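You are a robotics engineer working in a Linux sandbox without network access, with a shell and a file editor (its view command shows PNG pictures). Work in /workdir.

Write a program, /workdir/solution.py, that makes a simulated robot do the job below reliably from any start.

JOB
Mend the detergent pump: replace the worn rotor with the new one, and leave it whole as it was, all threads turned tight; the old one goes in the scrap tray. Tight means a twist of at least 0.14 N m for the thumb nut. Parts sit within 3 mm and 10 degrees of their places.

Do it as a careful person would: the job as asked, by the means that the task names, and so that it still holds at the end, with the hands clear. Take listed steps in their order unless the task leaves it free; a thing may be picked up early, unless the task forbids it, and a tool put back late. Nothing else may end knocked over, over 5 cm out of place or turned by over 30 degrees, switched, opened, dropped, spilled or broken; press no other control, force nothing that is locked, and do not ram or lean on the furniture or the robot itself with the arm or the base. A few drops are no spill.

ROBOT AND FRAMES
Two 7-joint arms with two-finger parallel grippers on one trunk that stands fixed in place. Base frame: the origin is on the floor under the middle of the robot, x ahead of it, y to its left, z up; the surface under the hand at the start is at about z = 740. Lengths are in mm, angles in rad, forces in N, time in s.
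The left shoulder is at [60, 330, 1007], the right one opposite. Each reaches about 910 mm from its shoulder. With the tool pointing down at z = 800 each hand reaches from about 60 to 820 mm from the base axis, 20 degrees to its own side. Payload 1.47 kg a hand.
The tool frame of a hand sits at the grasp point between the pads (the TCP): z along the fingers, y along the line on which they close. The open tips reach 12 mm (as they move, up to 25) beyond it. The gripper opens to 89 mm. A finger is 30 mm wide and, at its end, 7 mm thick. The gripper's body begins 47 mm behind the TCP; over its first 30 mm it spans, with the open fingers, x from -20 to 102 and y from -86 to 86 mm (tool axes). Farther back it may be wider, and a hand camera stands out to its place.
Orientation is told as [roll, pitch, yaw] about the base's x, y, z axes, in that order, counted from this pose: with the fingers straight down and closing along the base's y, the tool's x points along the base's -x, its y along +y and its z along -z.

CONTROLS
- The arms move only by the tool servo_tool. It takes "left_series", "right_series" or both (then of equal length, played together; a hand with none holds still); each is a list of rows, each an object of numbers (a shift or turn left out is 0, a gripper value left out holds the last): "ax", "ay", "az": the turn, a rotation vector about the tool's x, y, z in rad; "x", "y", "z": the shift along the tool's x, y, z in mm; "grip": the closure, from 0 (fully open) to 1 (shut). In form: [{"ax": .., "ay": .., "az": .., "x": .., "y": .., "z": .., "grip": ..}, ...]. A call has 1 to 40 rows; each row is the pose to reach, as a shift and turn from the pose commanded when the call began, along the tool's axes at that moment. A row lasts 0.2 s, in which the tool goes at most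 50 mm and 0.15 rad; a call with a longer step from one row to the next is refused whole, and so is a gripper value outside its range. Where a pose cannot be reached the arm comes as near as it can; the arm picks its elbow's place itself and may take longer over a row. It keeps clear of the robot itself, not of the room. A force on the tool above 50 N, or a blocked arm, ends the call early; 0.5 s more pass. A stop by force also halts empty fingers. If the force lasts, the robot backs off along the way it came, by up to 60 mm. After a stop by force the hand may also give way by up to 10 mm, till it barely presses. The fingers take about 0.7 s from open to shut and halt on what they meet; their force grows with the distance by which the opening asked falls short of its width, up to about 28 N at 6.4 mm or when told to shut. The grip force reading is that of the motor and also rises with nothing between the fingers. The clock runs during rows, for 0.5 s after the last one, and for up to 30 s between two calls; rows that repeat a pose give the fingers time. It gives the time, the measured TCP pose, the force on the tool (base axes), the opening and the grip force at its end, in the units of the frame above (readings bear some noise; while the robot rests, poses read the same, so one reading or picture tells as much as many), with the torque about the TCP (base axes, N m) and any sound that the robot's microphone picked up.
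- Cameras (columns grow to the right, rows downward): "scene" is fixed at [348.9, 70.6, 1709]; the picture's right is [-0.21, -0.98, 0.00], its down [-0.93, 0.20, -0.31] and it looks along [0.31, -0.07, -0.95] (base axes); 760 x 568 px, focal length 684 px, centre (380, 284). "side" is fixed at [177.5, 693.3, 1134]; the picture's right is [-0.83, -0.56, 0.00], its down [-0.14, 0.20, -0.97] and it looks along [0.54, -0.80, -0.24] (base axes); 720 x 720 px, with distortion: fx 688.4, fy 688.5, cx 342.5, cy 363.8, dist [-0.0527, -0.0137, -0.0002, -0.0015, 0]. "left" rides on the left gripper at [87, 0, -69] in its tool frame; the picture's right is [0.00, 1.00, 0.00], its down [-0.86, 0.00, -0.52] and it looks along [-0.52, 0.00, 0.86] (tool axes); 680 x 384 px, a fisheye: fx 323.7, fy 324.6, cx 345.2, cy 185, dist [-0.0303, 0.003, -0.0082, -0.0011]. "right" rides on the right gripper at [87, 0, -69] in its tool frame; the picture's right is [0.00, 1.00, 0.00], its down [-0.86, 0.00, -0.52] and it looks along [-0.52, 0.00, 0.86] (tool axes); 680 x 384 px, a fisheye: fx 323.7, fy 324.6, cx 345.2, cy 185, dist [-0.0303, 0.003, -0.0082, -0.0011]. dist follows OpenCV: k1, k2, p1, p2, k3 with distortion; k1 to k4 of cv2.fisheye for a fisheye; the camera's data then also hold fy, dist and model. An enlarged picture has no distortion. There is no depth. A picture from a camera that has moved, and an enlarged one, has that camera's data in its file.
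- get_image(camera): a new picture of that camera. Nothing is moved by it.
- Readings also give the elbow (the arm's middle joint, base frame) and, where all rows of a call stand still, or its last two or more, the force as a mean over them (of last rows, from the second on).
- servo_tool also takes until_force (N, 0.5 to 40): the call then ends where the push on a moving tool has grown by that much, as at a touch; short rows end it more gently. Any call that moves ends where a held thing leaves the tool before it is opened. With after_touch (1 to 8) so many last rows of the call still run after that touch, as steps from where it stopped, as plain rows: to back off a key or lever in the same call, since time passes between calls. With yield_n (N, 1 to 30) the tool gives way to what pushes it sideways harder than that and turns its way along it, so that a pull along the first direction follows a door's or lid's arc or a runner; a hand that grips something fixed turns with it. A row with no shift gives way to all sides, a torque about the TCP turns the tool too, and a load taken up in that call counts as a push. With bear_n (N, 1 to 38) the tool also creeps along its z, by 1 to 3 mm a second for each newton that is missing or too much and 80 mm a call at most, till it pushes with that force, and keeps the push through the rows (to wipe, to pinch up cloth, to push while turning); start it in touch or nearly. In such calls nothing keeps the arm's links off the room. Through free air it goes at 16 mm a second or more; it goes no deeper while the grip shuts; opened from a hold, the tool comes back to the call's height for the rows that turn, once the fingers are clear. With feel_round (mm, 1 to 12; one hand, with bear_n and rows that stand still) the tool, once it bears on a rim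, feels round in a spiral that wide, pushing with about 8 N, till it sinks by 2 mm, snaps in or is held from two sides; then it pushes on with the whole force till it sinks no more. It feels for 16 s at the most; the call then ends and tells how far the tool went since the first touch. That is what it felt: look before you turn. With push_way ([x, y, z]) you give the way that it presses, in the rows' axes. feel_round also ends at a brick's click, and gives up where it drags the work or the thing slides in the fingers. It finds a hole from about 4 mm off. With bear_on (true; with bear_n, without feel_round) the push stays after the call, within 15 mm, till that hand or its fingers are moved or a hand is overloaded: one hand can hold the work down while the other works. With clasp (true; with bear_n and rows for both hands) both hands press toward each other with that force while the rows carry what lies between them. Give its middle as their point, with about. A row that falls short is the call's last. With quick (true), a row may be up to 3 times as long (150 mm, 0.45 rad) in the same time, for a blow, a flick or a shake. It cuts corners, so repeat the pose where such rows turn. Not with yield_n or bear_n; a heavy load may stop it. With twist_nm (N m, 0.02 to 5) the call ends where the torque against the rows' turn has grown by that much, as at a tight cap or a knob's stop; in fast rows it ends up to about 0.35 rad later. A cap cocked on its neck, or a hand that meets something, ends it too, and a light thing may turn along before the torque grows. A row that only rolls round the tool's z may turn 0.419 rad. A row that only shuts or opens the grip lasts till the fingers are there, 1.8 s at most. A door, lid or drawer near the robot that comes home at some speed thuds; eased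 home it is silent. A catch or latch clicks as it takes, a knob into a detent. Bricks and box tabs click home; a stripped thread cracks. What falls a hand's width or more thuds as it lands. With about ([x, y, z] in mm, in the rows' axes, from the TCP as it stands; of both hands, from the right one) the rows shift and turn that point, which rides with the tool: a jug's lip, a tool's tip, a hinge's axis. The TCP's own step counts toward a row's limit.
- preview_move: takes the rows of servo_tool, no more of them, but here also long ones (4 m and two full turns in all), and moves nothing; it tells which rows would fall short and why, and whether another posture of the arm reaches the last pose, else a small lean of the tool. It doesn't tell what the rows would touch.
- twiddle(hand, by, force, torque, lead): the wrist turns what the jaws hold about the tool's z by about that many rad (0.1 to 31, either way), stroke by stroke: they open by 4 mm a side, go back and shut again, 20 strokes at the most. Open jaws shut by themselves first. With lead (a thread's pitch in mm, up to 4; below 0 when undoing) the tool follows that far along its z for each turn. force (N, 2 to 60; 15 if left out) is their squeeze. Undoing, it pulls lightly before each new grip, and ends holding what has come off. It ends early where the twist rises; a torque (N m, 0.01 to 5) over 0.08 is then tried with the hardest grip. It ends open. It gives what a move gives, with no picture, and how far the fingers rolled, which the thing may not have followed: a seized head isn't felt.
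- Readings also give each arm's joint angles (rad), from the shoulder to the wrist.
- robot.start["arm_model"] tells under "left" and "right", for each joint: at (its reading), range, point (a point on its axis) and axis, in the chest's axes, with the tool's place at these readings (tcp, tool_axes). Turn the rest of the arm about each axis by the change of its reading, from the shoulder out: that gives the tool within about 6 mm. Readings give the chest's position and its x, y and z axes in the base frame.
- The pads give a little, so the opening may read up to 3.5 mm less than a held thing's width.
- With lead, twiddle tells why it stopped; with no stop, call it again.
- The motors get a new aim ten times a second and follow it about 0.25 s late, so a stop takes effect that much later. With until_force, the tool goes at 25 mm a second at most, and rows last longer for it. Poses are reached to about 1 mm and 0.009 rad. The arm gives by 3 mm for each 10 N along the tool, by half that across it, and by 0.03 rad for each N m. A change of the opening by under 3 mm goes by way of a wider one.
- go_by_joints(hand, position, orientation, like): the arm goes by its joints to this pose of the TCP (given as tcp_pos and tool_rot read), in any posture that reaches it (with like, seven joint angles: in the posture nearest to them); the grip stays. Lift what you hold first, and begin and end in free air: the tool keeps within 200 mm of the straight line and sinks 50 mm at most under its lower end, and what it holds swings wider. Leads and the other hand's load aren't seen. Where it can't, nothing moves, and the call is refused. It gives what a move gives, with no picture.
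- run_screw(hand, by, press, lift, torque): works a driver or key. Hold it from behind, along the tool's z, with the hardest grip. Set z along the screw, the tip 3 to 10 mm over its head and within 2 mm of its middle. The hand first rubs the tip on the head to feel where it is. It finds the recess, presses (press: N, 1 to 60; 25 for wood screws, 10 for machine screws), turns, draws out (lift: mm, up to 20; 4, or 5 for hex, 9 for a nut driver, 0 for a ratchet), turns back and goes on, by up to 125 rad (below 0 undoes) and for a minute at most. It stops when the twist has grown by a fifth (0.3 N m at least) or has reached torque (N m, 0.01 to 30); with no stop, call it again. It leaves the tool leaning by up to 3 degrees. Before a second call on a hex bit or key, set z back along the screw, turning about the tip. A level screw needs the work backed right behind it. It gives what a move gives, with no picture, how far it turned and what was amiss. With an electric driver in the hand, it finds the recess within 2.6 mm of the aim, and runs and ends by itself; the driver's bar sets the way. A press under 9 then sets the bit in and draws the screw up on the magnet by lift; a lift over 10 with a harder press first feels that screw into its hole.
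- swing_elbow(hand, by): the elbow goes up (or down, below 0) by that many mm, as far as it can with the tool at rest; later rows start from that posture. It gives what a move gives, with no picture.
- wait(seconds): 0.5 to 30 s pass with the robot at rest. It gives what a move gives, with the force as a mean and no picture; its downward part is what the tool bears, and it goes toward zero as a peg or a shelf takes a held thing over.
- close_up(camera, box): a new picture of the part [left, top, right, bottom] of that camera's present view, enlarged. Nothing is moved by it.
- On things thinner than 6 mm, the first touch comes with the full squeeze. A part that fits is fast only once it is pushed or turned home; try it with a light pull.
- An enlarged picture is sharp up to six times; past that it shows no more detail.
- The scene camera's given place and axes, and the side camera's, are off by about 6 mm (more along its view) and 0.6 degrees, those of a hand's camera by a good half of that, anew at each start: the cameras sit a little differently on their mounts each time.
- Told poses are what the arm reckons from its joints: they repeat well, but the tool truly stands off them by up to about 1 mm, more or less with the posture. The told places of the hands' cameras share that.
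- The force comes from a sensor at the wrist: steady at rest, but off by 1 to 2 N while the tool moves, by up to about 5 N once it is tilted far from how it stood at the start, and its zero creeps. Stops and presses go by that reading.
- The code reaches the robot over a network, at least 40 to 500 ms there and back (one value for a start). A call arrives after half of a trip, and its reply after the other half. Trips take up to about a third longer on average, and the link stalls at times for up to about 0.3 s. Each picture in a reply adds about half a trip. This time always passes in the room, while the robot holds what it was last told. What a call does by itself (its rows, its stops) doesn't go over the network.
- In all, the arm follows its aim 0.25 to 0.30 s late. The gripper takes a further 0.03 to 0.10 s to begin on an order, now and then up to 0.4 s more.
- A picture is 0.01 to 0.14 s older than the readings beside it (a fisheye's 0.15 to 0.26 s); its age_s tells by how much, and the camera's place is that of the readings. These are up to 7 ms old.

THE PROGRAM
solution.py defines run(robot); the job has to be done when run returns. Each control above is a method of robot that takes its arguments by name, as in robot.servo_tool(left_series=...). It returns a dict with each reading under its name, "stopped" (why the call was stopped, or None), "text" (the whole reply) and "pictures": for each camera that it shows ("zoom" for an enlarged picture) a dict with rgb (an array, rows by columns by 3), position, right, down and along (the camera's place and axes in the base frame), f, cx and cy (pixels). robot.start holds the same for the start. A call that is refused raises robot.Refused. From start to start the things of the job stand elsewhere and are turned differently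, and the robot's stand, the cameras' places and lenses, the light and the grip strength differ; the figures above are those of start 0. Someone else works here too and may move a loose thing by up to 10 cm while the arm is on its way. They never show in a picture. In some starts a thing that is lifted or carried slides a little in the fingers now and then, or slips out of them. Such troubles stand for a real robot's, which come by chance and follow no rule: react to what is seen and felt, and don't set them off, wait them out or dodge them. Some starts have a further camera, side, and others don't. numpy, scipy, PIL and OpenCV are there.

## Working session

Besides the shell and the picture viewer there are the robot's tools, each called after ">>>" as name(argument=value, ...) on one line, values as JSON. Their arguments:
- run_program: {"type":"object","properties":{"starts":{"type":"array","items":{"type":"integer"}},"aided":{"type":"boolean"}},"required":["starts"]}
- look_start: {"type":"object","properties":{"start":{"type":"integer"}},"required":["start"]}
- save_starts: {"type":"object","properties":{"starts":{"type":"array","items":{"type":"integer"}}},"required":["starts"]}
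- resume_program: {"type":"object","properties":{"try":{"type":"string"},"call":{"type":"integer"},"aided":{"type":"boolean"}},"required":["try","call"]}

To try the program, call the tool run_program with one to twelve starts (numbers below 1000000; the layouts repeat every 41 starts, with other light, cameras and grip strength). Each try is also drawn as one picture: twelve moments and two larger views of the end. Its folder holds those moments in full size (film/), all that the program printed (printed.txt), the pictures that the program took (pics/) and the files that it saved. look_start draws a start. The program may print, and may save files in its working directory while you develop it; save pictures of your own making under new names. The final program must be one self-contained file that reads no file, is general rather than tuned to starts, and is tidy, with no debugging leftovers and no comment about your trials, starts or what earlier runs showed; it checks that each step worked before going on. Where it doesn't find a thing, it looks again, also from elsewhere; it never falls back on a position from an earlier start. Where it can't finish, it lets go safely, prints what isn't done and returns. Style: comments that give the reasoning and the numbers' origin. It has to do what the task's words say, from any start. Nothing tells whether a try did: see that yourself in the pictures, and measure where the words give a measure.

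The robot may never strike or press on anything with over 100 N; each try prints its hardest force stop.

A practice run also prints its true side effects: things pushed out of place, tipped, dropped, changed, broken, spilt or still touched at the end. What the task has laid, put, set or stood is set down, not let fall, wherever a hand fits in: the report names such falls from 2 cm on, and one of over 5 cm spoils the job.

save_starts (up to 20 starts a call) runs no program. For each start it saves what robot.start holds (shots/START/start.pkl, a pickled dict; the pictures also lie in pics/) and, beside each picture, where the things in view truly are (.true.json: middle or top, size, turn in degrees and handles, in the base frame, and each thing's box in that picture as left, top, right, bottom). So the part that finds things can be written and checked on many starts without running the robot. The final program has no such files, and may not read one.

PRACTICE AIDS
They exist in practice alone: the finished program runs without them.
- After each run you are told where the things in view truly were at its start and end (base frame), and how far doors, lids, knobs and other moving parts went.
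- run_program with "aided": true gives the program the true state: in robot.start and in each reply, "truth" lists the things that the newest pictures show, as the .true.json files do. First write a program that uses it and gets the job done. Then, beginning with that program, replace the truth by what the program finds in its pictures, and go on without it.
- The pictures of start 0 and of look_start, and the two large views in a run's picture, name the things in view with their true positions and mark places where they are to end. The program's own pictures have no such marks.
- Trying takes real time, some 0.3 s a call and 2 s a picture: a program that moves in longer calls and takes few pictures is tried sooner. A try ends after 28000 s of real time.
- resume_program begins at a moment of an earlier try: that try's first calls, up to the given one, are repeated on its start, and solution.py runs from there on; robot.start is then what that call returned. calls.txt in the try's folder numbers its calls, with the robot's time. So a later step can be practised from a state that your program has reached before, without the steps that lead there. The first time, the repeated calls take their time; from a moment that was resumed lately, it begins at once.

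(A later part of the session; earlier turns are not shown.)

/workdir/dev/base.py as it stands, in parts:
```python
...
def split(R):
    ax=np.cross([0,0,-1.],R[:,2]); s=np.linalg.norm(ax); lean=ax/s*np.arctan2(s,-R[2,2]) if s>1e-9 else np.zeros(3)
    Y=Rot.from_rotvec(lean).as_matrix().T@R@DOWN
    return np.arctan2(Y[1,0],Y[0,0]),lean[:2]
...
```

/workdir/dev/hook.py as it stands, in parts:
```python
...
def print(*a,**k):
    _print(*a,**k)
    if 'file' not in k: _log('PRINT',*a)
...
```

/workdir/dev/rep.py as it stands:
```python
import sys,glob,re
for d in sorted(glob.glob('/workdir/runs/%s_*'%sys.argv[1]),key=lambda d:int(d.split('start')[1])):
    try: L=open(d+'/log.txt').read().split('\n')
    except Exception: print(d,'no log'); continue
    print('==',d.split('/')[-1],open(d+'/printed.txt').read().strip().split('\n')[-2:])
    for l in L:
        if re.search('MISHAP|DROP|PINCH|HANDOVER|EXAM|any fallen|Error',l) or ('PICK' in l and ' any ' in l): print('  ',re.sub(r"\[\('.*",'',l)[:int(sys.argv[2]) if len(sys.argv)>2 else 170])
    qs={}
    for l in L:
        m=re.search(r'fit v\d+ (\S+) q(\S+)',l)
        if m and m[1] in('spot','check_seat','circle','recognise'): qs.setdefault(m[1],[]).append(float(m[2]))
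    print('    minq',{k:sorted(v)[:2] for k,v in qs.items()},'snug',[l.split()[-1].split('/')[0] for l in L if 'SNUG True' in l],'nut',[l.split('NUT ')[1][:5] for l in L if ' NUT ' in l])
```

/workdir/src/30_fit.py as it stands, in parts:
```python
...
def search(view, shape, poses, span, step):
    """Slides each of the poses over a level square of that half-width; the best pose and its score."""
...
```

>>> run_program(starts=[129,60,164,165,166,167,168,169,170,171,172,173], aided=true)

```text
start 129: the program ran to its end; ended at 607 s after 292 calls; force stops 0; side effects: none; picture: runs/029_start129/film.png
truly, at the start (base frame, mm): new rotor middle [542.0, -6.0, 753.0], turned 39.0 degrees; pump cover middle [570.0, 160.0, 809.0], turned -90.0 degrees; thumb nut middle [570.0, 208.0, 810.0], turned -90.0 degrees; thumb nut middle [570.0, 112.0, 810.0], turned -90.0 degrees; worn rotor middle [570.0, 160.0, 799.0], turned -90.0 degrees; scrap tray top [636.0, -135.0, 744.0], turned -72.0 degrees; scrap tray middle [636.0, -135.0, 754.0], turned -72.0 degrees
truly, at the end (base frame, mm): new rotor middle [570.0, 160.0, 799.0], turned 90.0 degrees; pump cover middle [570.0, 160.0, 809.0], turned -90.0 degrees; thumb nut middle [570.0, 208.0, 810.0], turned 168.0 degrees; thumb nut middle [570.0, 112.0, 810.0], turned 12.0 degrees; worn rotor middle [632.0, -135.0, 756.0], turned -38.0 degrees; scrap tray top [636.0, -135.0, 744.0], turned -72.0 degrees
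the cover is not where it was; trying again
The pump is mended.
t 607.1 views 38

start 60: the program ran to its end; ended at 573 s after 301 calls; force stops 0; side effects: none; picture: runs/029_start60/film.png
truly, at the start (base frame, mm): new rotor middle [700.0, -177.0, 753.0], turned -26.0 degrees; pump cover middle [620.0, 160.0, 809.0], turned -90.0 degrees; thumb nut middle [620.0, 208.0, 810.0], turned -90.0 degrees; thumb nut middle [620.0, 112.0, 810.0], turned -90.0 degrees; worn rotor middle [620.0, 160.0, 799.0], turned -90.0 degrees; scrap tray top [725.0, -42.0, 744.0], turned -94.0 degrees; scrap tray middle [725.0, -42.0, 754.0], turned -94.0 degrees
truly, at the end (base frame, mm): new rotor middle [620.0, 160.0, 799.0], turned -90.0 degrees; pump cover middle [620.0, 159.0, 809.0], turned -90.0 degrees; thumb nut middle [620.0, 208.0, 810.0], turned 42.0 degrees; thumb nut middle [620.0, 112.0, 810.0], turned 51.0 degrees; worn rotor middle [721.0, -41.0, 756.0], turned -30.0 degrees; scrap tray top [725.0, -42.0, 744.0], turned -94.0 degrees
The pump is mended.
t 573.2 views 41

start 164: the program ran to its end; ended at 585 s after 282 calls; force stops 0; side effects: none; picture: runs/029_start164/film.png
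truly, at the start (base frame, mm): new rotor middle [572.0, -35.0, 753.0], turned -40.0 degrees; pump cover middle [620.0, 110.0, 809.0], turned -90.0 degrees; thumb nut middle [620.0, 158.0, 810.0], turned -90.0 degrees; thumb nut middle [620.0, 62.0, 810.0], turned -90.0 degrees; worn rotor middle [620.0, 110.0, 799.0], turned -90.0 degrees; scrap tray top [655.0, -158.0, 744.0], turned 175.0 degrees; scrap tray middle [655.0, -158.0, 754.0], turned 175.0 degrees
truly, at the end (base frame, mm): new rotor middle [620.0, 110.0, 799.0], turned -90.0 degrees; pump cover middle [620.0, 110.0, 809.0], turned -90.0 degrees; thumb nut middle [620.0, 158.0, 810.0], turned -166.0 degrees; thumb nut middle [620.0, 62.0, 810.0], turned 61.0 degrees; worn rotor middle [642.0, -149.0, 756.0], turned -41.0 degrees; scrap tray top [655.0, -159.0, 744.0], turned 175.0 degrees
The pump is mended.
t 585.3 views 34

start 165: the program ran to its end; ended at 644 s after 306 calls; force stops 0; side effects: none; picture: runs/029_start165/film.png
truly, at the start (base frame, mm): new rotor middle [762.0, -146.0, 753.0], turned 40.0 degrees; pump cover middle [670.0, 60.0, 809.0], turned -90.0 degrees; thumb nut middle [670.0, 108.0, 810.0], turned -90.0 degrees; thumb nut middle [670.0, 12.0, 810.0], turned -90.0 degrees; worn rotor middle [670.0, 60.0, 799.0], turned -90.0 degrees; scrap tray top [598.0, -144.0, 744.0], turned -118.0 degrees; scrap tray middle [598.0, -144.0, 754.0], turned -118.0 degrees
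truly, at the end (base frame, mm): new rotor middle [670.0, 60.0, 799.0], turned 90.0 degrees; pump cover middle [671.0, 59.0, 809.0], turned -90.0 degrees; thumb nut middle [670.0, 108.0, 810.0], turned 73.0 degrees; thumb nut middle [670.0, 12.0, 810.0], turned 75.0 degrees; worn rotor middle [589.0, -137.0, 756.0], turned -86.0 degrees; scrap tray top [598.0, -144.0, 744.0], turned -118.0 degrees
The pump is mended.
t 644.4 views 41

start 166: the program ran to its end; ended at 629 s after 272 calls; force stops 0; side effects: none; picture: runs/029_start166/film.png
truly, at the start (base frame, mm): new rotor middle [649.0, 76.0, 753.0], turned -67.0 degrees; pump cover middle [670.0, 210.0, 809.0], turned -90.0 degrees; thumb nut middle [670.0, 258.0, 810.0], turned -90.0 degrees; thumb nut middle [670.0, 162.0, 810.0], turned -90.0 degrees; worn rotor middle [670.0, 210.0, 799.0], turned -90.0 degrees; scrap tray top [799.0, -25.0, 744.0], turned -125.0 degrees
truly, at the end (base frame, mm): new rotor middle [670.0, 210.0, 799.0], turned -90.0 degrees; pump cover middle [670.0, 210.0, 809.0], turned -90.0 degrees; thumb nut middle [670.0, 258.0, 810.0], turned 35.0 degrees; thumb nut middle [670.0, 162.0, 810.0], turned -162.0 degrees; worn rotor middle [803.0, -26.0, 756.0], turned 155.0 degrees; scrap tray top [799.0, -25.0, 744.0], turned -125.0 degrees
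The pump is mended.
t 628.7 views 34

start 167: the program ran to its end; ended at 568 s after 277 calls; force stops 0; side effects: none; picture: runs/029_start167/film.png
truly, at the start (base frame, mm): new rotor middle [688.0, 54.0, 753.0], turned 2.0 degrees; pump cover middle [620.0, 260.0, 809.0], turned -90.0 degrees; thumb nut middle [620.0, 308.0, 810.0], turned -90.0 degrees; thumb nut middle [620.0, 212.0, 810.0], turned -90.0 degrees; worn rotor middle [620.0, 260.0, 799.0], turned -90.0 degrees; scrap tray top [565.0, -11.0, 744.0], turned -70.0 degrees; scrap tray middle [565.0, -11.0, 754.0], turned -70.0 degrees
truly, at the end (base frame, mm): new rotor middle [620.0, 260.0, 799.0], turned 90.0 degrees; pump cover middle [620.0, 260.0, 809.0], turned -90.0 degrees; thumb nut middle [620.0, 308.0, 810.0], turned 51.0 degrees; thumb nut middle [620.0, 212.0, 810.0], turned -167.0 degrees; worn rotor middle [566.0, -9.0, 756.0], turned -123.0 degrees; scrap tray top [565.0, -11.0, 744.0], turned -70.0 degrees
The pump is mended.
t 567.5 views 34

start 168: the program ran to its end; ended at 605 s after 281 calls; force stops 0; side effects: none; picture: runs/029_start168/film.png
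truly, at the start (base frame, mm): new rotor middle [517.0, 8.0, 753.0], turned -82.0 degrees; pump cover middle [620.0, 210.0, 809.0], turned -90.0 degrees; thumb nut middle [620.0, 258.0, 810.0], turned -90.0 degrees; thumb nut middle [620.0, 162.0, 810.0], turned -90.0 degrees; worn rotor middle [620.0, 210.0, 799.0], turned -90.0 degrees; scrap tray top [687.0, 40.0, 744.0], turned 154.0 degrees; scrap tray middle [687.0, 40.0, 754.0], turned 154.0 degrees
truly, at the end (base frame, mm): new rotor middle [620.0, 210.0, 799.0], turned -90.0 degrees; pump cover middle [620.0, 210.0, 809.0], turned -90.0 degrees; thumb nut middle [620.0, 258.0, 810.0], turned 52.0 degrees; thumb nut middle [620.0, 162.0, 810.0], turned 57.0 degrees; worn rotor middle [687.0, 41.0, 756.0], turned -114.0 degrees; scrap tray top [687.0, 40.0, 744.0], turned 154.0 degrees
The pump is mended.
t 605.2 views 34

start 169: the program ran to its end; ended at 676 s after 332 calls; force stops 0; side effects: none; picture: runs/029_start169/film.png
truly, at the start (base frame, mm): new rotor middle [595.0, 23.0, 753.0], turned -17.0 degrees; pump cover middle [570.0, 210.0, 809.0], turned -90.0 degrees; thumb nut middle [570.0, 258.0, 810.0], turned -90.0 degrees; thumb nut middle [570.0, 162.0, 810.0], turned -90.0 degrees; worn rotor middle [570.0, 210.0, 799.0], turned -90.0 degrees; scrap tray top [736.0, -116.0, 744.0], turned -112.0 degrees; leaflet middle [880.0, 329.0, 873.0], turned -111.0 degrees
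truly, at the end (base frame, mm): new rotor middle [570.0, 210.0, 799.0], turned -90.0 degrees; pump cover middle [570.0, 209.0, 809.0], turned -90.0 degrees; thumb nut middle [570.0, 258.0, 810.0], turned 170.0 degrees; thumb nut middle [570.0, 162.0, 810.0], turned 62.0 degrees; worn rotor middle [722.0, -106.0, 756.0], turned -33.0 degrees; scrap tray top [736.0, -116.0, 744.0], turned -112.0 degrees
the thumb nut slipped out of the fingers; trying again
the thumb nut slipped out of the fingers; trying again
the cover is not where it was; trying again
The pump is mended.
t 676.2 views 40

start 170: the program ran to its end; ended at 684 s after 279 calls; force stops 0; side effects: none; picture: runs/029_start170/film.png
truly, at the start (base frame, mm): new rotor middle [542.0, -6.0, 753.0], turned 39.0 degrees; pump cover middle [570.0, 160.0, 809.0], turned -90.0 degrees; thumb nut middle [570.0, 208.0, 810.0], turned -90.0 degrees; thumb nut middle [570.0, 112.0, 810.0], turned -90.0 degrees; worn rotor middle [570.0, 160.0, 799.0], turned -90.0 degrees; scrap tray top [636.0, -135.0, 744.0], turned -72.0 degrees; scrap tray middle [636.0, -135.0, 754.0], turned -72.0 degrees
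truly, at the end (base frame, mm): new rotor middle [570.0, 160.0, 799.0], turned 90.0 degrees; pump cover middle [570.0, 161.0, 809.0], turned -90.0 degrees; thumb nut middle [570.0, 208.0, 810.0], turned 169.0 degrees; thumb nut middle [570.0, 112.0, 810.0], turned 1.0 degrees; worn rotor middle [638.0, -134.0, 756.0], turned -35.0 degrees; scrap tray top [636.0, -135.0, 744.0], turned -72.0 degrees
The pump is mended.
t 683.8 views 34

start 171: the program ran to its end; ended at 597 s after 307 calls; force stops 0; side effects: none; picture: runs/029_start171/film.png
truly, at the start (base frame, mm): new rotor middle [572.0, -39.0, 753.0], turned -170.0 degrees; pump cover middle [570.0, 210.0, 809.0], turned -90.0 degrees; thumb nut middle [570.0, 258.0, 810.0], turned -90.0 degrees; thumb nut middle [570.0, 162.0, 810.0], turned -90.0 degrees; worn rotor middle [570.0, 210.0, 799.0], turned -90.0 degrees; scrap tray top [652.0, 93.0, 744.0], turned 68.0 degrees; scrap tray middle [652.0, 93.0, 754.0], turned 68.0 degrees
truly, at the end (base frame, mm): new rotor middle [570.0, 210.0, 799.0], turned -90.0 degrees; pump cover middle [571.0, 210.0, 809.0], turned -90.0 degrees; thumb nut middle [570.0, 258.0, 810.0], turned -180.0 degrees; thumb nut middle [570.0, 162.0, 810.0], turned 71.0 degrees; worn rotor middle [652.0, 93.0, 756.0], turned -111.0 degrees; scrap tray top [652.0, 93.0, 744.0], turned 68.0 degrees
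the thumb nut slipped out of the fingers; trying again
The pump is mended.
t 596.7 views 36

start 172: the program ran to its end; ended at 586 s after 275 calls; force stops 0; side effects: none; picture: runs/029_start172/film.png
truly, at the start (base frame, mm): new rotor middle [600.0, 312.0, 753.0], turned 112.0 degrees; pump cover middle [570.0, 160.0, 809.0], turned -90.0 degrees; thumb nut middle [570.0, 208.0, 810.0], turned -90.0 degrees; thumb nut middle [570.0, 112.0, 810.0], turned -90.0 degrees; worn rotor middle [570.0, 160.0, 799.0], turned -90.0 degrees; scrap tray top [575.0, -118.0, 744.0], turned -89.0 degrees; scrap tray middle [575.0, -118.0, 754.0], turned -89.0 degrees; leaflet middle [785.0, 148.0, 873.0], turned -81.0 degrees
truly, at the end (base frame, mm): new rotor middle [570.0, 160.0, 799.0], turned 90.0 degrees; pump cover middle [570.0, 160.0, 809.0], turned -90.0 degrees; thumb nut middle [570.0, 208.0, 810.0], turned 161.0 degrees; thumb nut middle [570.0, 112.0, 810.0], turned -1.0 degrees; worn rotor middle [576.0, -118.0, 756.0], turned -130.0 degrees; scrap tray top [575.0, -118.0, 744.0], turned -89.0 degrees
The pump is mended.
t 586.2 views 34

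start 173: the program ran to its end; ended at 551 s after 277 calls; force stops 0; side effects: none; picture: runs/029_start173/film.png
truly, at the start (base frame, mm): new rotor middle [545.0, 32.0, 753.0], turned -113.0 degrees; pump cover middle [620.0, 210.0, 809.0], turned -90.0 degrees; thumb nut middle [620.0, 258.0, 810.0], turned -90.0 degrees; thumb nut middle [620.0, 162.0, 810.0], turned -90.0 degrees; worn rotor middle [620.0, 210.0, 799.0], turned -90.0 degrees; scrap tray top [763.0, -12.0, 744.0], turned -139.0 degrees
truly, at the end (base frame, mm): new rotor middle [620.0, 210.0, 799.0], turned -90.0 degrees; pump cover middle [621.0, 210.0, 809.0], turned -90.0 degrees; thumb nut middle [620.0, 258.0, 810.0], turned 54.0 degrees; thumb nut middle [620.0, 162.0, 810.0], turned 65.0 degrees; worn rotor middle [765.0, -12.0, 756.0], turned -24.0 degrees; scrap tray top [763.0, -12.0, 744.0], turned -139.0 degrees
The pump is mended.
t 550.5 views 34
```

```bash
cd /workdir; python dev/rep.py 029 | cut -c1-230; cat dev/moved.py; grep -h -o "[0-9.]* c[0-9]* .*stopped.*" runs/029_*/log.txt | head -3; grep -h 'F \[' runs/029_*/log.txt | python -c "
import sys,re
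m=0
for l in sys.stdin:
    f=[float(x) for x in re.search(r'F \[(.*?)\]',l)[1].split(',')]
    n=sum(x*x for x in f)**.5
    if n>m: m=n; b=l
print(m,b[:260])"
```

```text
== 029_start60 ['The pump is mended.', 't 573.2 views 41']
    288.2 c143 PICK right new rotor any  [ 696.7 -181.5  740. ] y153.6 t0.0 (array([ 696.69, -181.45,  779.1 ,    2.45,   -0.  ,   -0.  ]), 40, 'slant 0.00')
    minq {'circle': [0.69, 0.77], 'recognise': [0.68, 0.99], 'spot': [0.71, 0.92], 'check_seat': [0.73, 0.93]} snug ['0.35', '0.27'] nut ['62.53', '63.31', '67.73', '61.62', '67.71', '62.45']
== 029_start129 ['The pump is mended.', 't 607.1 views 38']
    323.1 c153 MISHAP the cover is not where it was 
    minq {'circle': [0.84, 0.85], 'recognise': [0.13, 0.17], 'spot': [0.04, 0.79], 'check_seat': [0.84, 0.99]} snug ['0.29', '0.23'] nut ['62.26', '61.69', '68.18', '61.53', '68.22', '61.99']
== 029_start164 ['The pump is mended.', 't 585.3 views 34']
    minq {'circle': [0.82, 0.82], 'recognise': [0.91, 0.95], 'spot': [0.72, 0.94], 'check_seat': [0.79, 0.96]} snug ['0.34', '0.40'] nut ['61.93', '61.90', '67.64', '61.46', '67.84', '61.74']
== 029_start165 ['The pump is mended.', 't 644.4 views 41']
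    304.1 c138 PICK right new rotor any  [ 761.9 -145.9  739.7] y39.6 t0.0 (array([ 760.36, -147.16,  778.7 ,    3.58,    0.06,   -0.08]), 40, 'slant 0.10')
    minq {'circle': [0.79, 0.8], 'recognise': [0.77, 0.95], 'spot': [0.68, 0.82], 'check_seat': [0.78, 0.94]} snug ['0.25', '0.34'] nut ['61.98', '61.57', '67.92', '61.54', '67.63', '62.41']
== 029_start166 ['The pump is mended.', 't 628.7 views 34']
    minq {'circle': [0.84, 0.86], 'recognise': [0.68, 0.99], 'spot': [0.79, 0.94], 'check_seat': [0.77, 0.94]} snug ['0.36', '0.23'] nut ['62.09', '61.75', '68.15', '61.97', '67.78', '62.24']
== 029_start167 ['The pump is mended.', 't 567.5 views 34']
    minq {'circle': [0.84, 0.84], 'recognise': [0.91, 0.96], 'spot': [0.71, 0.77], 'check_seat': [0.78, 0.99]} snug ['0.25', '0.24'] nut ['62.01', '61.51', '67.79', '61.52', '67.96', '62.17']
== 029_start168 ['The pump is mended.', 't 605.2 views 34']
    minq {'circle': [0.77, 0.81], 'recognise': [0.92, 0.99], 'spot': [0.78, 0.93], 'check_seat': [0.82, 0.94]} snug ['0.27', '0.38'] nut ['62.32', '61.93', '67.88', '62.14', '68.05', '62.39']
== 029_start169 ['The pump is mended.', 't 676.2 views 40']
    227.3 c102 MISHAP the thumb nut slipped out of the fingers 
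    249.6 c121 EXAM e011 thumb nut [488.08 188.96 740.  ] [496.2 189.8 751.2] y80.9 t89.7 | T [488.0, 192.0] z736.0 y81.0 t90
    269.9 c124 PICK right thumb nut any fallen [496.2 189.8 751.2] y80.9 t89.7 (array([474.73, 193.35, 769.6 ,   5.22,  -0.05,  -0.3 ]), 45.2, 'slant 1.27')
    286.4 c131 MISHAP the thumb nut slipped out of the fingers 
    317.2 c152 EXAM e013 thumb nut [441.15 208.35 740.  ] [440.1 209.  740.8] y152.7 t0.3 | T [440.0, 209.0] z740.0 y43.0 t0
    317.2 c152 PICK left thumb nut any fallen [440.1 209.  740.8] y152.7 t0.3 (array([440.12, 208.95, 768.61,   1.88,  -0.  ,   0.  ]), 45.2, 'slant 0.00')
    420.0 c207 MISHAP the cover is not where it was 
    minq {'circle': [0.79, 0.79], 'recognise': [0.88, 0.94], 'spot': [0.17, 0.72], 'check_seat': [0.79, 0.94]} snug ['0.28', '0.30'] nut ['62.11', '62.31', '68.01', '61.60', '67.82', '62.36']
== 029_start170 ['The pump is mended.', 't 683.8 views 34']
    minq {'circle': [0.82, 0.84], 'recognise': [0.84, 0.98], 'spot': [0.79, 0.92], 'check_seat': [0.75, 0.99]} snug ['0.34', '0.27'] nut ['61.47', '62.31', '67.76', '62.13', '68.42', '61.81']
== 029_start171 ['The pump is mended.', 't 596.7 views 36']
    231.4 c107 MISHAP the thumb nut slipped out of the fingers 
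    252.3 c126 EXAM e011 thumb nut [463.42 163.55 739.3 ] [463.4 164.2 738.8] y44.4 t1.2 | T [464.0, 164.0] z740.0 y85.0 t0
    252.3 c126 PICK left thumb nut any fallen [463.4 164.2 738.8] y44.4 t1.2 (array([460.2 , 158.89, 766.67,   1.46,  -0.  ,   0.  ]), 45.2, 'slant 0.02')
    minq {'circle': [0.82, 0.83], 'recognise': [0.89, 0.96], 'spot': [0.78, 0.85], 'check_seat': [0.79, 0.98]} snug ['0.31', '0.30'] nut ['61.89', '61.46', '67.80', '61.52', '67.11', '62.32']
== 029_start172 ['The pump is mended.', 't 586.2 views 34']
    minq {'circle': [0.79, 0.84], 'recognise': [0.78, 0.97], 'spot': [0.77, 0.88], 'check_seat': [0.77, 0.96]} snug ['0.39', '0.22'] nut ['61.72', '61.82', '68.26', '62.03', '68.13', '61.90']
== 029_start173 ['The pump is mended.', 't 550.5 views 34']
    minq {'circle': [0.82, 0.84], 'recognise': [0.91, 0.96], 'spot': [0.71, 0.93], 'check_seat': [0.79, 0.94]} snug ['0.33', '0.26'] nut ['62.67', '61.71', '67.83', '61.67', '67.50', '62.04']
import sys,glob,re,ast
for d in sorted(glob.glob('/workdir/runs/%s_*'%sys.argv[1])):
    L=open(d+'/log.txt').read().split('\n'); print('==',d.split('/')[-1])
    for i,l in enumerate(L):
        if 'MISHAP' in l and ('not where' in l or 'shifted' in l or 'not seated' in l or 'missed' in l or 'met some' in l):
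            p=[k for k in L[:i] if ' PICK ' in k][-1]; name=re.search(r'PICK \S+ (thumb nut|cover|\S+ rotor)',p)[1]
            T=ast.literal_eval(l[l.index('[('):]); T=[t[1:] for t in T if name in t[0]]
            prev=[k for k in L[:i] if 'MISHAP' in k and '[(' in k]
            P=[t[1:] for t in ast.literal_eval(prev[-1][prev[-1].index('[('):]) if name in t[0]] if prev else None
            print(' ',l[:l.index('[(')].replace('MISHAP',''),'| believed',re.search(r'\[[^\]]*\]',p)[0],'| true',T,'| earlier',prev and prev[-1][:7],P)
46.2 c19    . l 24 {'until_force': 3} [569.5, 160.1, 844.3] j [-0.12  0.41  0.48  1.93 -0.25  0.86 -2.07] w 0.0 F [0.0, 0.1, 0.7] M [-0.01, -0.01, -0.01] stopped in row 16 (left hand): the force on the tool changed by as much as was asked; the commanded pose now lies on the row's line, as far along as the tool go 
125.7 c56    . l 6 {'until_force': 5} [569.7, 208.1, 834.4] j [ 1.16  0.61 -1.03  1.96  0.65  0.94  2.81] w 22.0 F [0.0, -0.5, -0.1] M [0.01, -0.04, 0.01] stopped in row 5 (left hand): the force on the tool changed by as much as was asked; the commanded pose now lies on the row's line, as far along as the tool got 
147.9 c66    . l 14 {'until_force': 3} [456.0, 212.2, 767.4] j [ 1.03  0.28 -0.71  2.44  0.38  0.51  0.87] w 22.0 F [-0.1, 0.2, 0.6] M [-0.02, -0.02, 0.0] stopped in row 9 (left hand): the force on the tool changed by as much as was asked; the commanded pose now lies on the row's line, as far along as the tool got 
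12.04200979903272  365.8 c174    . l 3 {'bear_n': 6, 'feel_round': 4} [620.3, 310.7, 834.7] j [ 0.67  0.58 -0.74  1.82  0.49  0.92  1.31] w 20.4 F [6.4, -8.1, 6.2] M [-0.06, 0.09, 0.0]  the left tool went since the first touch: [-0.2, 1.2, -1.0]
```

View /workdir/runs/029_start169/film.png

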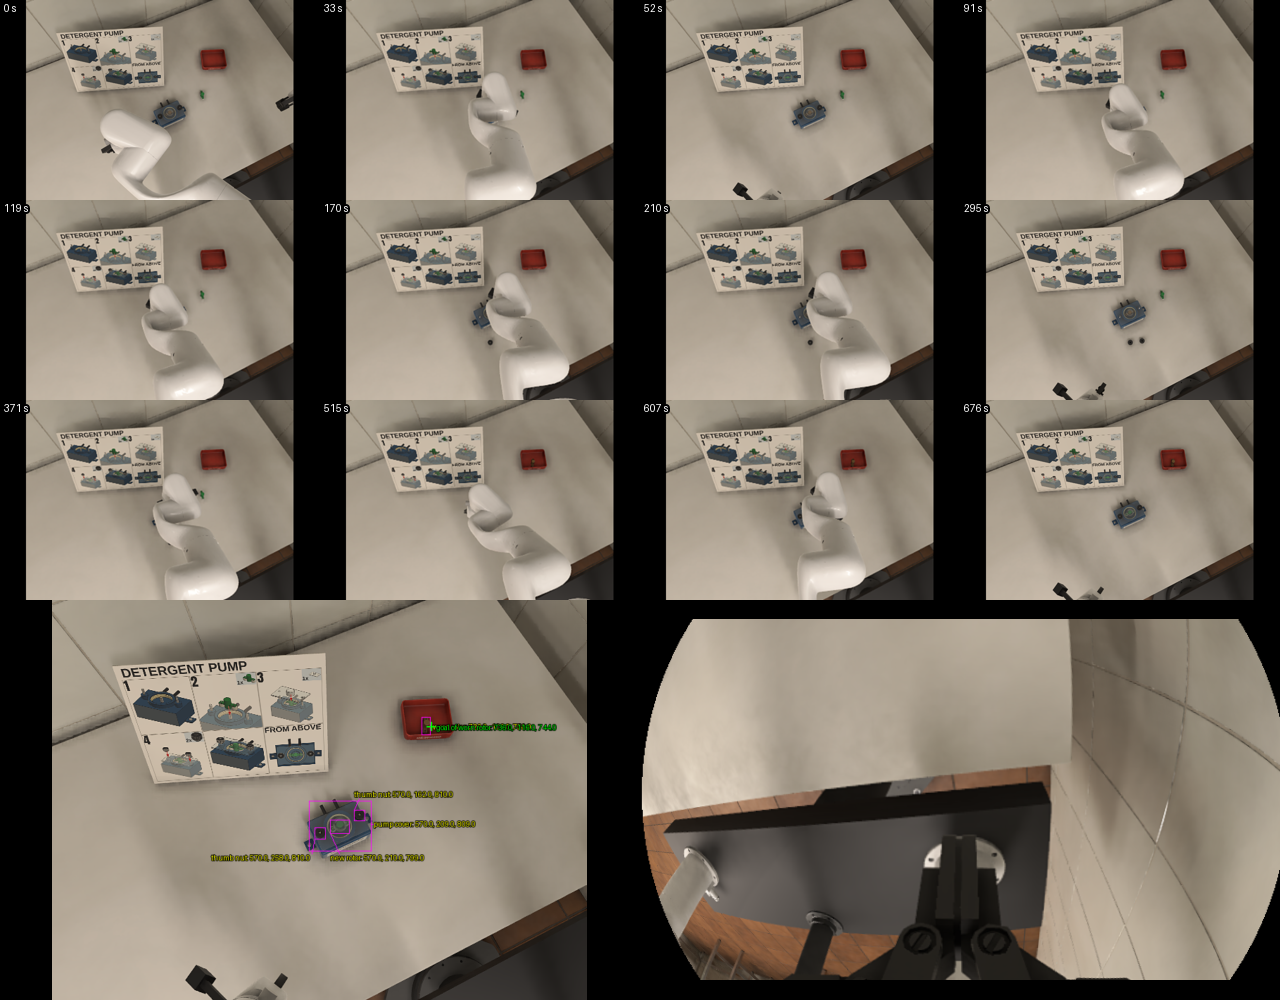

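```bash
cd /workdir && awk '$1>=205 && $1<=290' runs/029_start169/log.txt | cut -c1-250 | grep -v 'l 6  \|l 5  ' | head -50; python dev/moved.py 029 | grep -v '^=='
```

```text
 205.4 c94    . l 6 {'until_force': 5} [569.7, 161.2, 835.1] j [ 1.33  0.83 -1.22  1.88  0.89  1.11  2.81] w 21.8 F [0.1, -0.2, 0.3] M [0.12, -0.01, 0.0] stopped in row 5 (left hand): the force on the tool changed by as much as was asked; the command
 209.3 c95    . l 15  [569.9, 161.1, 835.3] j [ 0.58  0.4  -0.28  1.94  0.14  0.83 -2.33] w 29.4 F [0.0, -0.1, 0.2] M [0.01, -0.01, 0.0]  
 210.1 c96    . l 1  [570.0, 161.2, 835.4] j [ 0.58  0.4  -0.28  1.94  0.14  0.83 -2.33] w 29.4 F [0.0, 0.0, 0.3] M [0.01, -0.01, -0.01]  
 211.2 c97    . l 1  [570.2, 161.0, 835.4] j [ 0.58  0.4  -0.28  1.94  0.14  0.83 -2.33] w 22.1 F [0.4, -0.4, 0.6] M [0.0, -0.04, -0.02]  
 214.7 c98    . l 14  [570.2, 161.4, 836.0] j [ 1.32  0.82 -1.21  1.88  0.87  1.1   2.81] w 22.1 F [-1.2, -0.7, 2.3] M [0.02, -0.04, -0.02]  
 216.5 c99    . l 6 {'until_force': 5} [569.7, 161.5, 841.2] j [ 1.32  0.81 -1.22  1.88  0.86  1.11  2.81] w 22.1 F [0.0, 0.0, -0.1] M [0.0, -0.02, -0.01]  
 218.0 c100    . l 4 {'until_force': 14} [569.6, 161.8, 848.6] j [ 1.33  0.8  -1.23  1.87  0.85  1.12  2.82] w 22.1 F [-0.4, -0.1, 0.2] M [0.03, -0.08, 0.0]  
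 223.5 c101    . l 24  [497.7, 163.3, 818.0] j [ 1.18  0.33 -0.83  2.22  0.37  0.73  0.26] w 22.1 F [-0.1, -0.3, 0.4] M [0.05, -0.03, 0.0]  
 227.3 c102    . l 16  [456.6, 163.8, 795.6] j [ 0.95  0.2  -0.54  2.39  0.18  0.58 -1.28] w 0.0 F [0.1, -0.2, 0.3] M [0.02, 0.0, -0.01] stopped in row 16 (left hand): the held thing left the tool; the commanded pose is now the measured one 
 227.3 c102 MISHAP the thumb nut slipped out of the fingers [('new rotor', [595.0, 23.0, 753.0], -17.0, 0), ('pump cover', [570.0, 210.0, 809.0], -90.0, 0), ('thumb nut', [456.0, 260.0, 748.0], -132.0, 0), ('thumb nut', [488.0, 192.0, 750.0], 81.0, 9
 227.3 c102 PRINT the thumb nut slipped out of the fingers; trying again
 234.0 c106    . l 11  [488.7, 189.2, 909.4] j [ 0.97  0.   -0.65  2.21  0.    0.92 -2.24] w 70.1 F [0.1, -0.5, 0.2] M [0.07, -0.01, -0.01]  
 249.6 c121 EXAM e011 thumb nut [488.08 188.96 740.  ] [496.2 189.8 751.2] y80.9 t89.7 | T [488.0, 192.0] z736.0 y81.0 t90
 249.6 c121 HUNT thumb nut [496.2 189.8 751.2] y80.9 t89.7 | T [488.0, 192.0] z736.0 y81.0 t90
 267.5 c122    . l 23  [325.2, 454.0, 1006.2] j [-0.18 -0.66 -0.21  2.49 -0.13  1.3  -0.07] w 70.1 F [0.3, -0.1, 0.9] M [0.03, 0.03, -0.01]  
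 269.0 c123    . l 4  [309.9, 479.9, 1020.5] j [-0.28 -0.66 -0.2   2.45 -0.12  1.34  0.13] w 70.1 F [0.3, -0.2, 0.5] M [0.03, 0.01, -0.01]  
 269.9 c124 GO left [-0.279, -0.663, -0.201, 2.454, -0.124, 1.344, 0.127]
 269.9 c124 PICK right thumb nut any fallen [496.2 189.8 751.2] y80.9 t89.7 (array([474.73, 193.35, 769.6 ,   5.22,  -0.05,  -0.3 ]), 45.2, 'slant 1.27')
 275.5 c125    . r 23  [454.6, 125.5, 844.0] j [ 0.68  0.52  0.28  1.76 -0.52  0.82 -1.42] w 45.4 F [-0.4, 0.4, -0.4] M [-0.06, -0.08, -0.01]  
 276.9 c126    . r 4  [475.0, 193.4, 820.0] j [ 0.76  0.77  0.29  1.43 -0.61  0.92 -1.65] w 45.4 F [-0.3, 0.3, -0.4] M [-0.05, -0.05, -0.01]  
 278.4 c127    . r 4  [475.0, 193.5, 794.5] j [ 0.77  0.81  0.28  1.43 -0.63  0.88 -1.63] w 45.4 F [-0.1, 0.4, -0.4] M [-0.05, -0.02, -0.01]  
 281.3 c128    . r 11 {'until_force': 5} [475.0, 193.0, 769.7] j [ 0.77  0.85  0.26  1.43 -0.65  0.84 -1.61] w 45.4 F [-0.2, 0.1, -0.4] M [-0.03, -0.04, 0.0]  
 282.6 c129    . r 1  [475.0, 193.0, 769.8] j [ 0.77  0.85  0.27  1.43 -0.65  0.84 -1.61] w 20.5 F [-0.2, 0.3, -0.4] M [-0.05, -0.04, 0.0]  
 283.7 c130    . r 2 {'until_force': 14} [475.0, 193.1, 774.1] j [ 0.77  0.84  0.27  1.44 -0.64  0.84 -1.61] w 20.5 F [-0.1, 0.3, -0.5] M [-0.06, -0.03, -0.02]  
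 286.4 c131    . r 25  [465.9, 187.8, 810.0] j [ 1.    0.73  0.04  1.54 -0.71  0.84 -0.65] w 0.0 F [-0.6, 0.7, -0.9] M [-0.11, -0.11, -0.02] stopped in row 11 (right hand): the held thing left the tool; the commanded pose is now the measured one 
 286.4 c131 MISHAP the thumb nut slipped out of the fingers [('new rotor', [595.0, 23.0, 753.0], -17.0, 0), ('pump cover', [570.0, 210.0, 809.0], -90.0, 0), ('thumb nut', [456.0, 260.0, 748.0], -132.0, 0), ('thumb nut', [440.0, 209.0, 748.0], 43.0, 0
 286.4 c131 PRINT the thumb nut slipped out of the fingers; trying again
 288.0 c132    . r 5  [466.4, 187.3, 870.0] j [ 0.98  0.64  0.07  1.52 -0.67  0.94 -0.73] w 0.0 F [-0.1, 0.2, -0.6] M [-0.04, -0.06, -0.02]  
   323.1 c153  the cover is not where it was  | believed [343.9 148.3 739.6] | true [([385.0, 89.0, 751.0], -97.0, 0)] | earlier [] None
   420.0 c207  the cover is not where it was  | believed [344.3 147.9 740. ] | true [([343.0, 222.0, 751.0], -98.0, 0)] | earlier  286.4  [([570.0, 210.0, 809.0], -90.0, 0)]
```

>>> run_program(starts=[174,175,176,177,178,179,180,181,182,183,205,206], aided=true)

```text
start 174: the program ran to its end; ended at 543 s after 274 calls; force stops 0; side effects: none; picture: runs/030_start174/film.png
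truly, at the start (base frame, mm): new rotor middle [481.0, -71.0, 753.0], turned -6.0 degrees; pump cover middle [570.0, 160.0, 809.0], turned -90.0 degrees; thumb nut middle [570.0, 208.0, 810.0], turned -90.0 degrees; thumb nut middle [570.0, 112.0, 810.0], turned -90.0 degrees; worn rotor middle [570.0, 160.0, 799.0], turned -90.0 degrees; scrap tray top [614.0, -33.0, 744.0], turned -85.0 degrees; scrap tray middle [614.0, -33.0, 754.0], turned -85.0 degrees
truly, at the end (base frame, mm): new rotor middle [570.0, 160.0, 799.0], turned 90.0 degrees; pump cover middle [570.0, 159.0, 809.0], turned -90.0 degrees; thumb nut middle [570.0, 208.0, 810.0], turned 174.0 degrees; thumb nut middle [570.0, 112.0, 810.0], turned 11.0 degrees; worn rotor middle [614.0, -32.0, 756.0], turned -122.0 degrees; scrap tray top [614.0, -33.0, 744.0], turned -85.0 degrees
The pump is mended.
t 543.2 views 34

start 175: the program ran to its end; ended at 712 s after 355 calls; force stops 0; side effects: none; picture: runs/030_start175/film.png
truly, at the start (base frame, mm): new rotor middle [685.0, 80.0, 753.0], turned -19.0 degrees; pump cover middle [670.0, 210.0, 809.0], turned -90.0 degrees; thumb nut middle [670.0, 258.0, 810.0], turned -90.0 degrees; thumb nut middle [670.0, 162.0, 810.0], turned -90.0 degrees; worn rotor middle [670.0, 210.0, 799.0], turned -90.0 degrees; scrap tray top [667.0, -48.0, 744.0], turned 14.0 degrees
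truly, at the end (base frame, mm): new rotor middle [670.0, 210.0, 799.0], turned -90.0 degrees; pump cover middle [670.0, 209.0, 809.0], turned -90.0 degrees; thumb nut middle [670.0, 258.0, 810.0], turned 46.0 degrees; thumb nut middle [670.0, 162.0, 810.0], turned 178.0 degrees; worn rotor middle [658.0, -43.0, 756.0], turned -123.0 degrees; scrap tray top [667.0, -48.0, 744.0], turned 14.0 degrees
the thumb nut slipped out of the fingers; trying again
The pump is mended.
t 712.4 views 43

start 176: the program ran to its end; ended at 543 s after 285 calls; force stops 0; side effects: none; picture: runs/030_start176/film.png
truly, at the start (base frame, mm): new rotor middle [696.0, 316.0, 753.0], turned 73.0 degrees; pump cover middle [570.0, 260.0, 809.0], turned -90.0 degrees; thumb nut middle [570.0, 308.0, 810.0], turned -90.0 degrees; thumb nut middle [570.0, 212.0, 810.0], turned -90.0 degrees; worn rotor middle [570.0, 260.0, 799.0], turned -90.0 degrees; scrap tray top [607.0, 8.0, 744.0], turned 23.0 degrees; scrap tray middle [607.0, 8.0, 754.0], turned 23.0 degrees
truly, at the end (base frame, mm): new rotor middle [570.0, 260.0, 799.0], turned 90.0 degrees; pump cover middle [571.0, 260.0, 809.0], turned -90.0 degrees; thumb nut middle [570.0, 308.0, 810.0], turned -116.0 degrees; thumb nut middle [570.0, 212.0, 810.0], turned 138.0 degrees; worn rotor middle [608.0, 8.0, 756.0], turned -120.0 degrees; scrap tray top [607.0, 8.0, 744.0], turned 23.0 degrees
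The pump is mended.
t 543.3 views 34

start 177: the program ran to its end; ended at 553 s after 277 calls; force stops 0; side effects: none; picture: runs/030_start177/film.png
truly, at the start (base frame, mm): new rotor middle [495.0, 135.0, 753.0], turned -27.0 degrees; pump cover middle [620.0, 210.0, 809.0], turned -90.0 degrees; thumb nut middle [620.0, 258.0, 810.0], turned -90.0 degrees; thumb nut middle [620.0, 162.0, 810.0], turned -90.0 degrees; worn rotor middle [620.0, 210.0, 799.0], turned -90.0 degrees; scrap tray top [559.0, 2.0, 744.0], turned -53.0 degrees; scrap tray middle [559.0, 2.0, 754.0], turned -53.0 degrees
truly, at the end (base frame, mm): new rotor middle [620.0, 210.0, 799.0], turned -89.0 degrees; pump cover middle [621.0, 210.0, 809.0], turned -90.0 degrees; thumb nut middle [620.0, 258.0, 810.0], turned 54.0 degrees; thumb nut middle [620.0, 162.0, 810.0], turned -158.0 degrees; worn rotor middle [560.0, 1.0, 756.0], turned -124.0 degrees; scrap tray top [559.0, 2.0, 744.0], turned -53.0 degrees
The pump is mended.
t 553.0 views 34

start 178: the program ran to its end; ended at 565 s after 277 calls; force stops 0; side effects: none; picture: runs/030_start178/film.png
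truly, at the start (base frame, mm): new rotor middle [557.0, -117.0, 753.0], turned -15.0 degrees; pump cover middle [620.0, 60.0, 809.0], turned -90.0 degrees; thumb nut middle [620.0, 108.0, 810.0], turned -90.0 degrees; thumb nut middle [620.0, 12.0, 810.0], turned -90.0 degrees; worn rotor middle [620.0, 60.0, 799.0], turned -90.0 degrees; scrap tray top [682.0, -187.0, 744.0], turned 95.0 degrees; scrap tray middle [682.0, -187.0, 754.0], turned 95.0 degrees
truly, at the end (base frame, mm): new rotor middle [620.0, 60.0, 799.0], turned 90.0 degrees; pump cover middle [621.0, 61.0, 809.0], turned -90.0 degrees; thumb nut middle [620.0, 108.0, 810.0], turned 67.0 degrees; thumb nut middle [620.0, 12.0, 810.0], turned 65.0 degrees; worn rotor middle [671.0, -177.0, 756.0], turned -34.0 degrees; scrap tray top [682.0, -187.0, 744.0], turned 95.0 degrees
the cover is not where it was; trying again
The pump is mended.
t 564.6 views 38

start 179: the program ran to its end; ended at 592 s after 300 calls; force stops 0; side effects: none; picture: runs/030_start179/film.png
truly, at the start (base frame, mm): new rotor middle [744.0, -174.0, 753.0], turned -10.0 degrees; pump cover middle [670.0, 110.0, 809.0], turned -90.0 degrees; thumb nut middle [670.0, 158.0, 810.0], turned -90.0 degrees; thumb nut middle [670.0, 62.0, 810.0], turned -90.0 degrees; worn rotor middle [670.0, 110.0, 799.0], turned -90.0 degrees; scrap tray top [789.0, 31.0, 744.0], turned 80.0 degrees
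truly, at the end (base frame, mm): new rotor middle [670.0, 110.0, 799.0], turned -90.0 degrees; pump cover middle [671.0, 110.0, 809.0], turned -90.0 degrees; thumb nut middle [670.0, 158.0, 810.0], turned 47.0 degrees; thumb nut middle [670.0, 62.0, 810.0], turned 71.0 degrees; worn rotor middle [791.0, 30.0, 756.0], turned -22.0 degrees; scrap tray top [789.0, 31.0, 744.0], turned 80.0 degrees
The pump is mended.
t 591.7 views 41

start 180: the program ran to its end; ended at 542 s after 282 calls; force stops 0; side effects: none; picture: runs/030_start180/film.png
truly, at the start (base frame, mm): new rotor middle [666.0, -43.0, 753.0], turned -102.0 degrees; pump cover middle [620.0, 160.0, 809.0], turned -90.0 degrees; thumb nut middle [620.0, 208.0, 810.0], turned -90.0 degrees; thumb nut middle [620.0, 112.0, 810.0], turned -90.0 degrees; worn rotor middle [620.0, 160.0, 799.0], turned -90.0 degrees; scrap tray top [518.0, -18.0, 744.0], turned -44.0 degrees; scrap tray middle [518.0, -18.0, 754.0], turned -44.0 degrees
truly, at the end (base frame, mm): new rotor middle [620.0, 160.0, 799.0], turned -90.0 degrees; pump cover middle [620.0, 159.0, 809.0], turned -90.0 degrees; thumb nut middle [620.0, 208.0, 810.0], turned 51.0 degrees; thumb nut middle [620.0, 112.0, 810.0], turned -172.0 degrees; worn rotor middle [518.0, -19.0, 756.0], turned -127.0 degrees; scrap tray top [518.0, -18.0, 744.0], turned -44.0 degrees
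The pump is mended.
t 542.2 views 34

start 181: the program ran to its end; ended at 605 s after 285 calls; force stops 0; side effects: none; picture: runs/030_start181/film.png
truly, at the start (base frame, mm): new rotor middle [570.0, 352.0, 753.0], turned -44.0 degrees; pump cover middle [570.0, 210.0, 809.0], turned -90.0 degrees; thumb nut middle [570.0, 258.0, 810.0], turned -90.0 degrees; thumb nut middle [570.0, 162.0, 810.0], turned -90.0 degrees; worn rotor middle [570.0, 210.0, 799.0], turned -90.0 degrees; scrap tray top [681.0, 3.0, 744.0], turned -53.0 degrees; scrap tray middle [681.0, 3.0, 754.0], turned -53.0 degrees
truly, at the end (base frame, mm): new rotor middle [570.0, 210.0, 799.0], turned -90.0 degrees; pump cover middle [571.0, 209.0, 809.0], turned -90.0 degrees; thumb nut middle [570.0, 258.0, 810.0], turned -139.0 degrees; thumb nut middle [570.0, 162.0, 810.0], turned 17.0 degrees; worn rotor middle [681.0, 2.0, 756.0], turned -117.0 degrees; scrap tray top [681.0, 3.0, 744.0], turned -53.0 degrees
the new rotor is not where it was; trying again
The pump is mended.
t 604.6 views 36

start 182: the program ran to its end; ended at 642 s after 282 calls; force stops 0; side effects: none; picture: runs/030_start182/film.png
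truly, at the start (base frame, mm): new rotor middle [472.0, 192.0, 753.0], turned -70.0 degrees; pump cover middle [570.0, 160.0, 809.0], turned -90.0 degrees; thumb nut middle [570.0, 208.0, 810.0], turned -90.0 degrees; thumb nut middle [570.0, 112.0, 810.0], turned -90.0 degrees; worn rotor middle [570.0, 160.0, 799.0], turned -90.0 degrees; scrap tray top [582.0, -159.0, 744.0], turned -136.0 degrees; scrap tray middle [582.0, -159.0, 754.0], turned -136.0 degrees
truly, at the end (base frame, mm): new rotor middle [570.0, 160.0, 799.0], turned -90.0 degrees; pump cover middle [570.0, 160.0, 809.0], turned -90.0 degrees; thumb nut middle [570.0, 208.0, 810.0], turned 75.0 degrees; thumb nut middle [570.0, 112.0, 810.0], turned 78.0 degrees; worn rotor middle [574.0, -151.0, 756.0], turned -133.0 degrees; scrap tray top [582.0, -159.0, 744.0], turned -136.0 degrees; scrap tray middle [582.0, -159.0, 754.0], turned -136.0 degrees
The pump is mended.
t 641.9 views 34

start 183: the program ran to its end; ended at 588 s after 303 calls; force stops 0; side effects: none; picture: runs/030_start183/film.png
truly, at the start (base frame, mm): new rotor middle [700.0, -177.0, 753.0], turned -26.0 degrees; pump cover middle [620.0, 160.0, 809.0], turned -90.0 degrees; thumb nut middle [620.0, 208.0, 810.0], turned -90.0 degrees; thumb nut middle [620.0, 112.0, 810.0], turned -90.0 degrees; worn rotor middle [620.0, 160.0, 799.0], turned -90.0 degrees; scrap tray top [725.0, -42.0, 744.0], turned -94.0 degrees
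truly, at the end (base frame, mm): new rotor middle [620.0, 160.0, 799.0], turned -90.0 degrees; pump cover middle [620.0, 159.0, 809.0], turned -90.0 degrees; thumb nut middle [620.0, 208.0, 810.0], turned 55.0 degrees; thumb nut middle [620.0, 112.0, 810.0], turned 49.0 degrees; worn rotor middle [720.0, -41.0, 756.0], turned -29.0 degrees; scrap tray top [725.0, -42.0, 744.0], turned -94.0 degrees
The pump is mended.
t 588.4 views 41

start 205: the program ran to its end; ended at 567 s after 277 calls; force stops 0; side effects: none; picture: runs/030_start205/film.png
truly, at the start (base frame, mm): new rotor middle [572.0, -35.0, 753.0], turned -40.0 degrees; pump cover middle [620.0, 110.0, 809.0], turned -90.0 degrees; thumb nut middle [620.0, 158.0, 810.0], turned -90.0 degrees; thumb nut middle [620.0, 62.0, 810.0], turned -90.0 degrees; worn rotor middle [620.0, 110.0, 799.0], turned -90.0 degrees; scrap tray top [655.0, -158.0, 744.0], turned 175.0 degrees; scrap tray middle [655.0, -158.0, 754.0], turned 175.0 degrees
truly, at the end (base frame, mm): new rotor middle [620.0, 110.0, 799.0], turned -90.0 degrees; pump cover middle [620.0, 110.0, 809.0], turned -90.0 degrees; thumb nut middle [620.0, 158.0, 810.0], turned -164.0 degrees; thumb nut middle [620.0, 62.0, 810.0], turned 27.0 degrees; worn rotor middle [643.0, -148.0, 756.0], turned -39.0 degrees; scrap tray top [655.0, -158.0, 744.0], turned 175.0 degrees
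The pump is mended.
t 566.8 views 34

start 206: the program ran to its end; ended at 680 s after 297 calls; force stops 0; side effects: none; picture: runs/030_start206/film.png
truly, at the start (base frame, mm): new rotor middle [762.0, -146.0, 753.0], turned 40.0 degrees; pump cover middle [670.0, 60.0, 809.0], turned -90.0 degrees; thumb nut middle [670.0, 108.0, 810.0], turned -90.0 degrees; thumb nut middle [670.0, 12.0, 810.0], turned -90.0 degrees; worn rotor middle [670.0, 60.0, 799.0], turned -90.0 degrees; scrap tray top [598.0, -144.0, 744.0], turned -118.0 degrees; scrap tray middle [598.0, -144.0, 754.0], turned -118.0 degrees
truly, at the end (base frame, mm): new rotor middle [670.0, 60.0, 799.0], turned 90.0 degrees; pump cover middle [670.0, 60.0, 809.0], turned -90.0 degrees; thumb nut middle [670.0, 108.0, 810.0], turned 65.0 degrees; thumb nut middle [670.0, 12.0, 810.0], turned 75.0 degrees; worn rotor middle [590.0, -135.0, 756.0], turned -86.0 degrees; scrap tray top [598.0, -144.0, 744.0], turned -118.0 degrees
The pump is mended.
t 679.9 views 41
```

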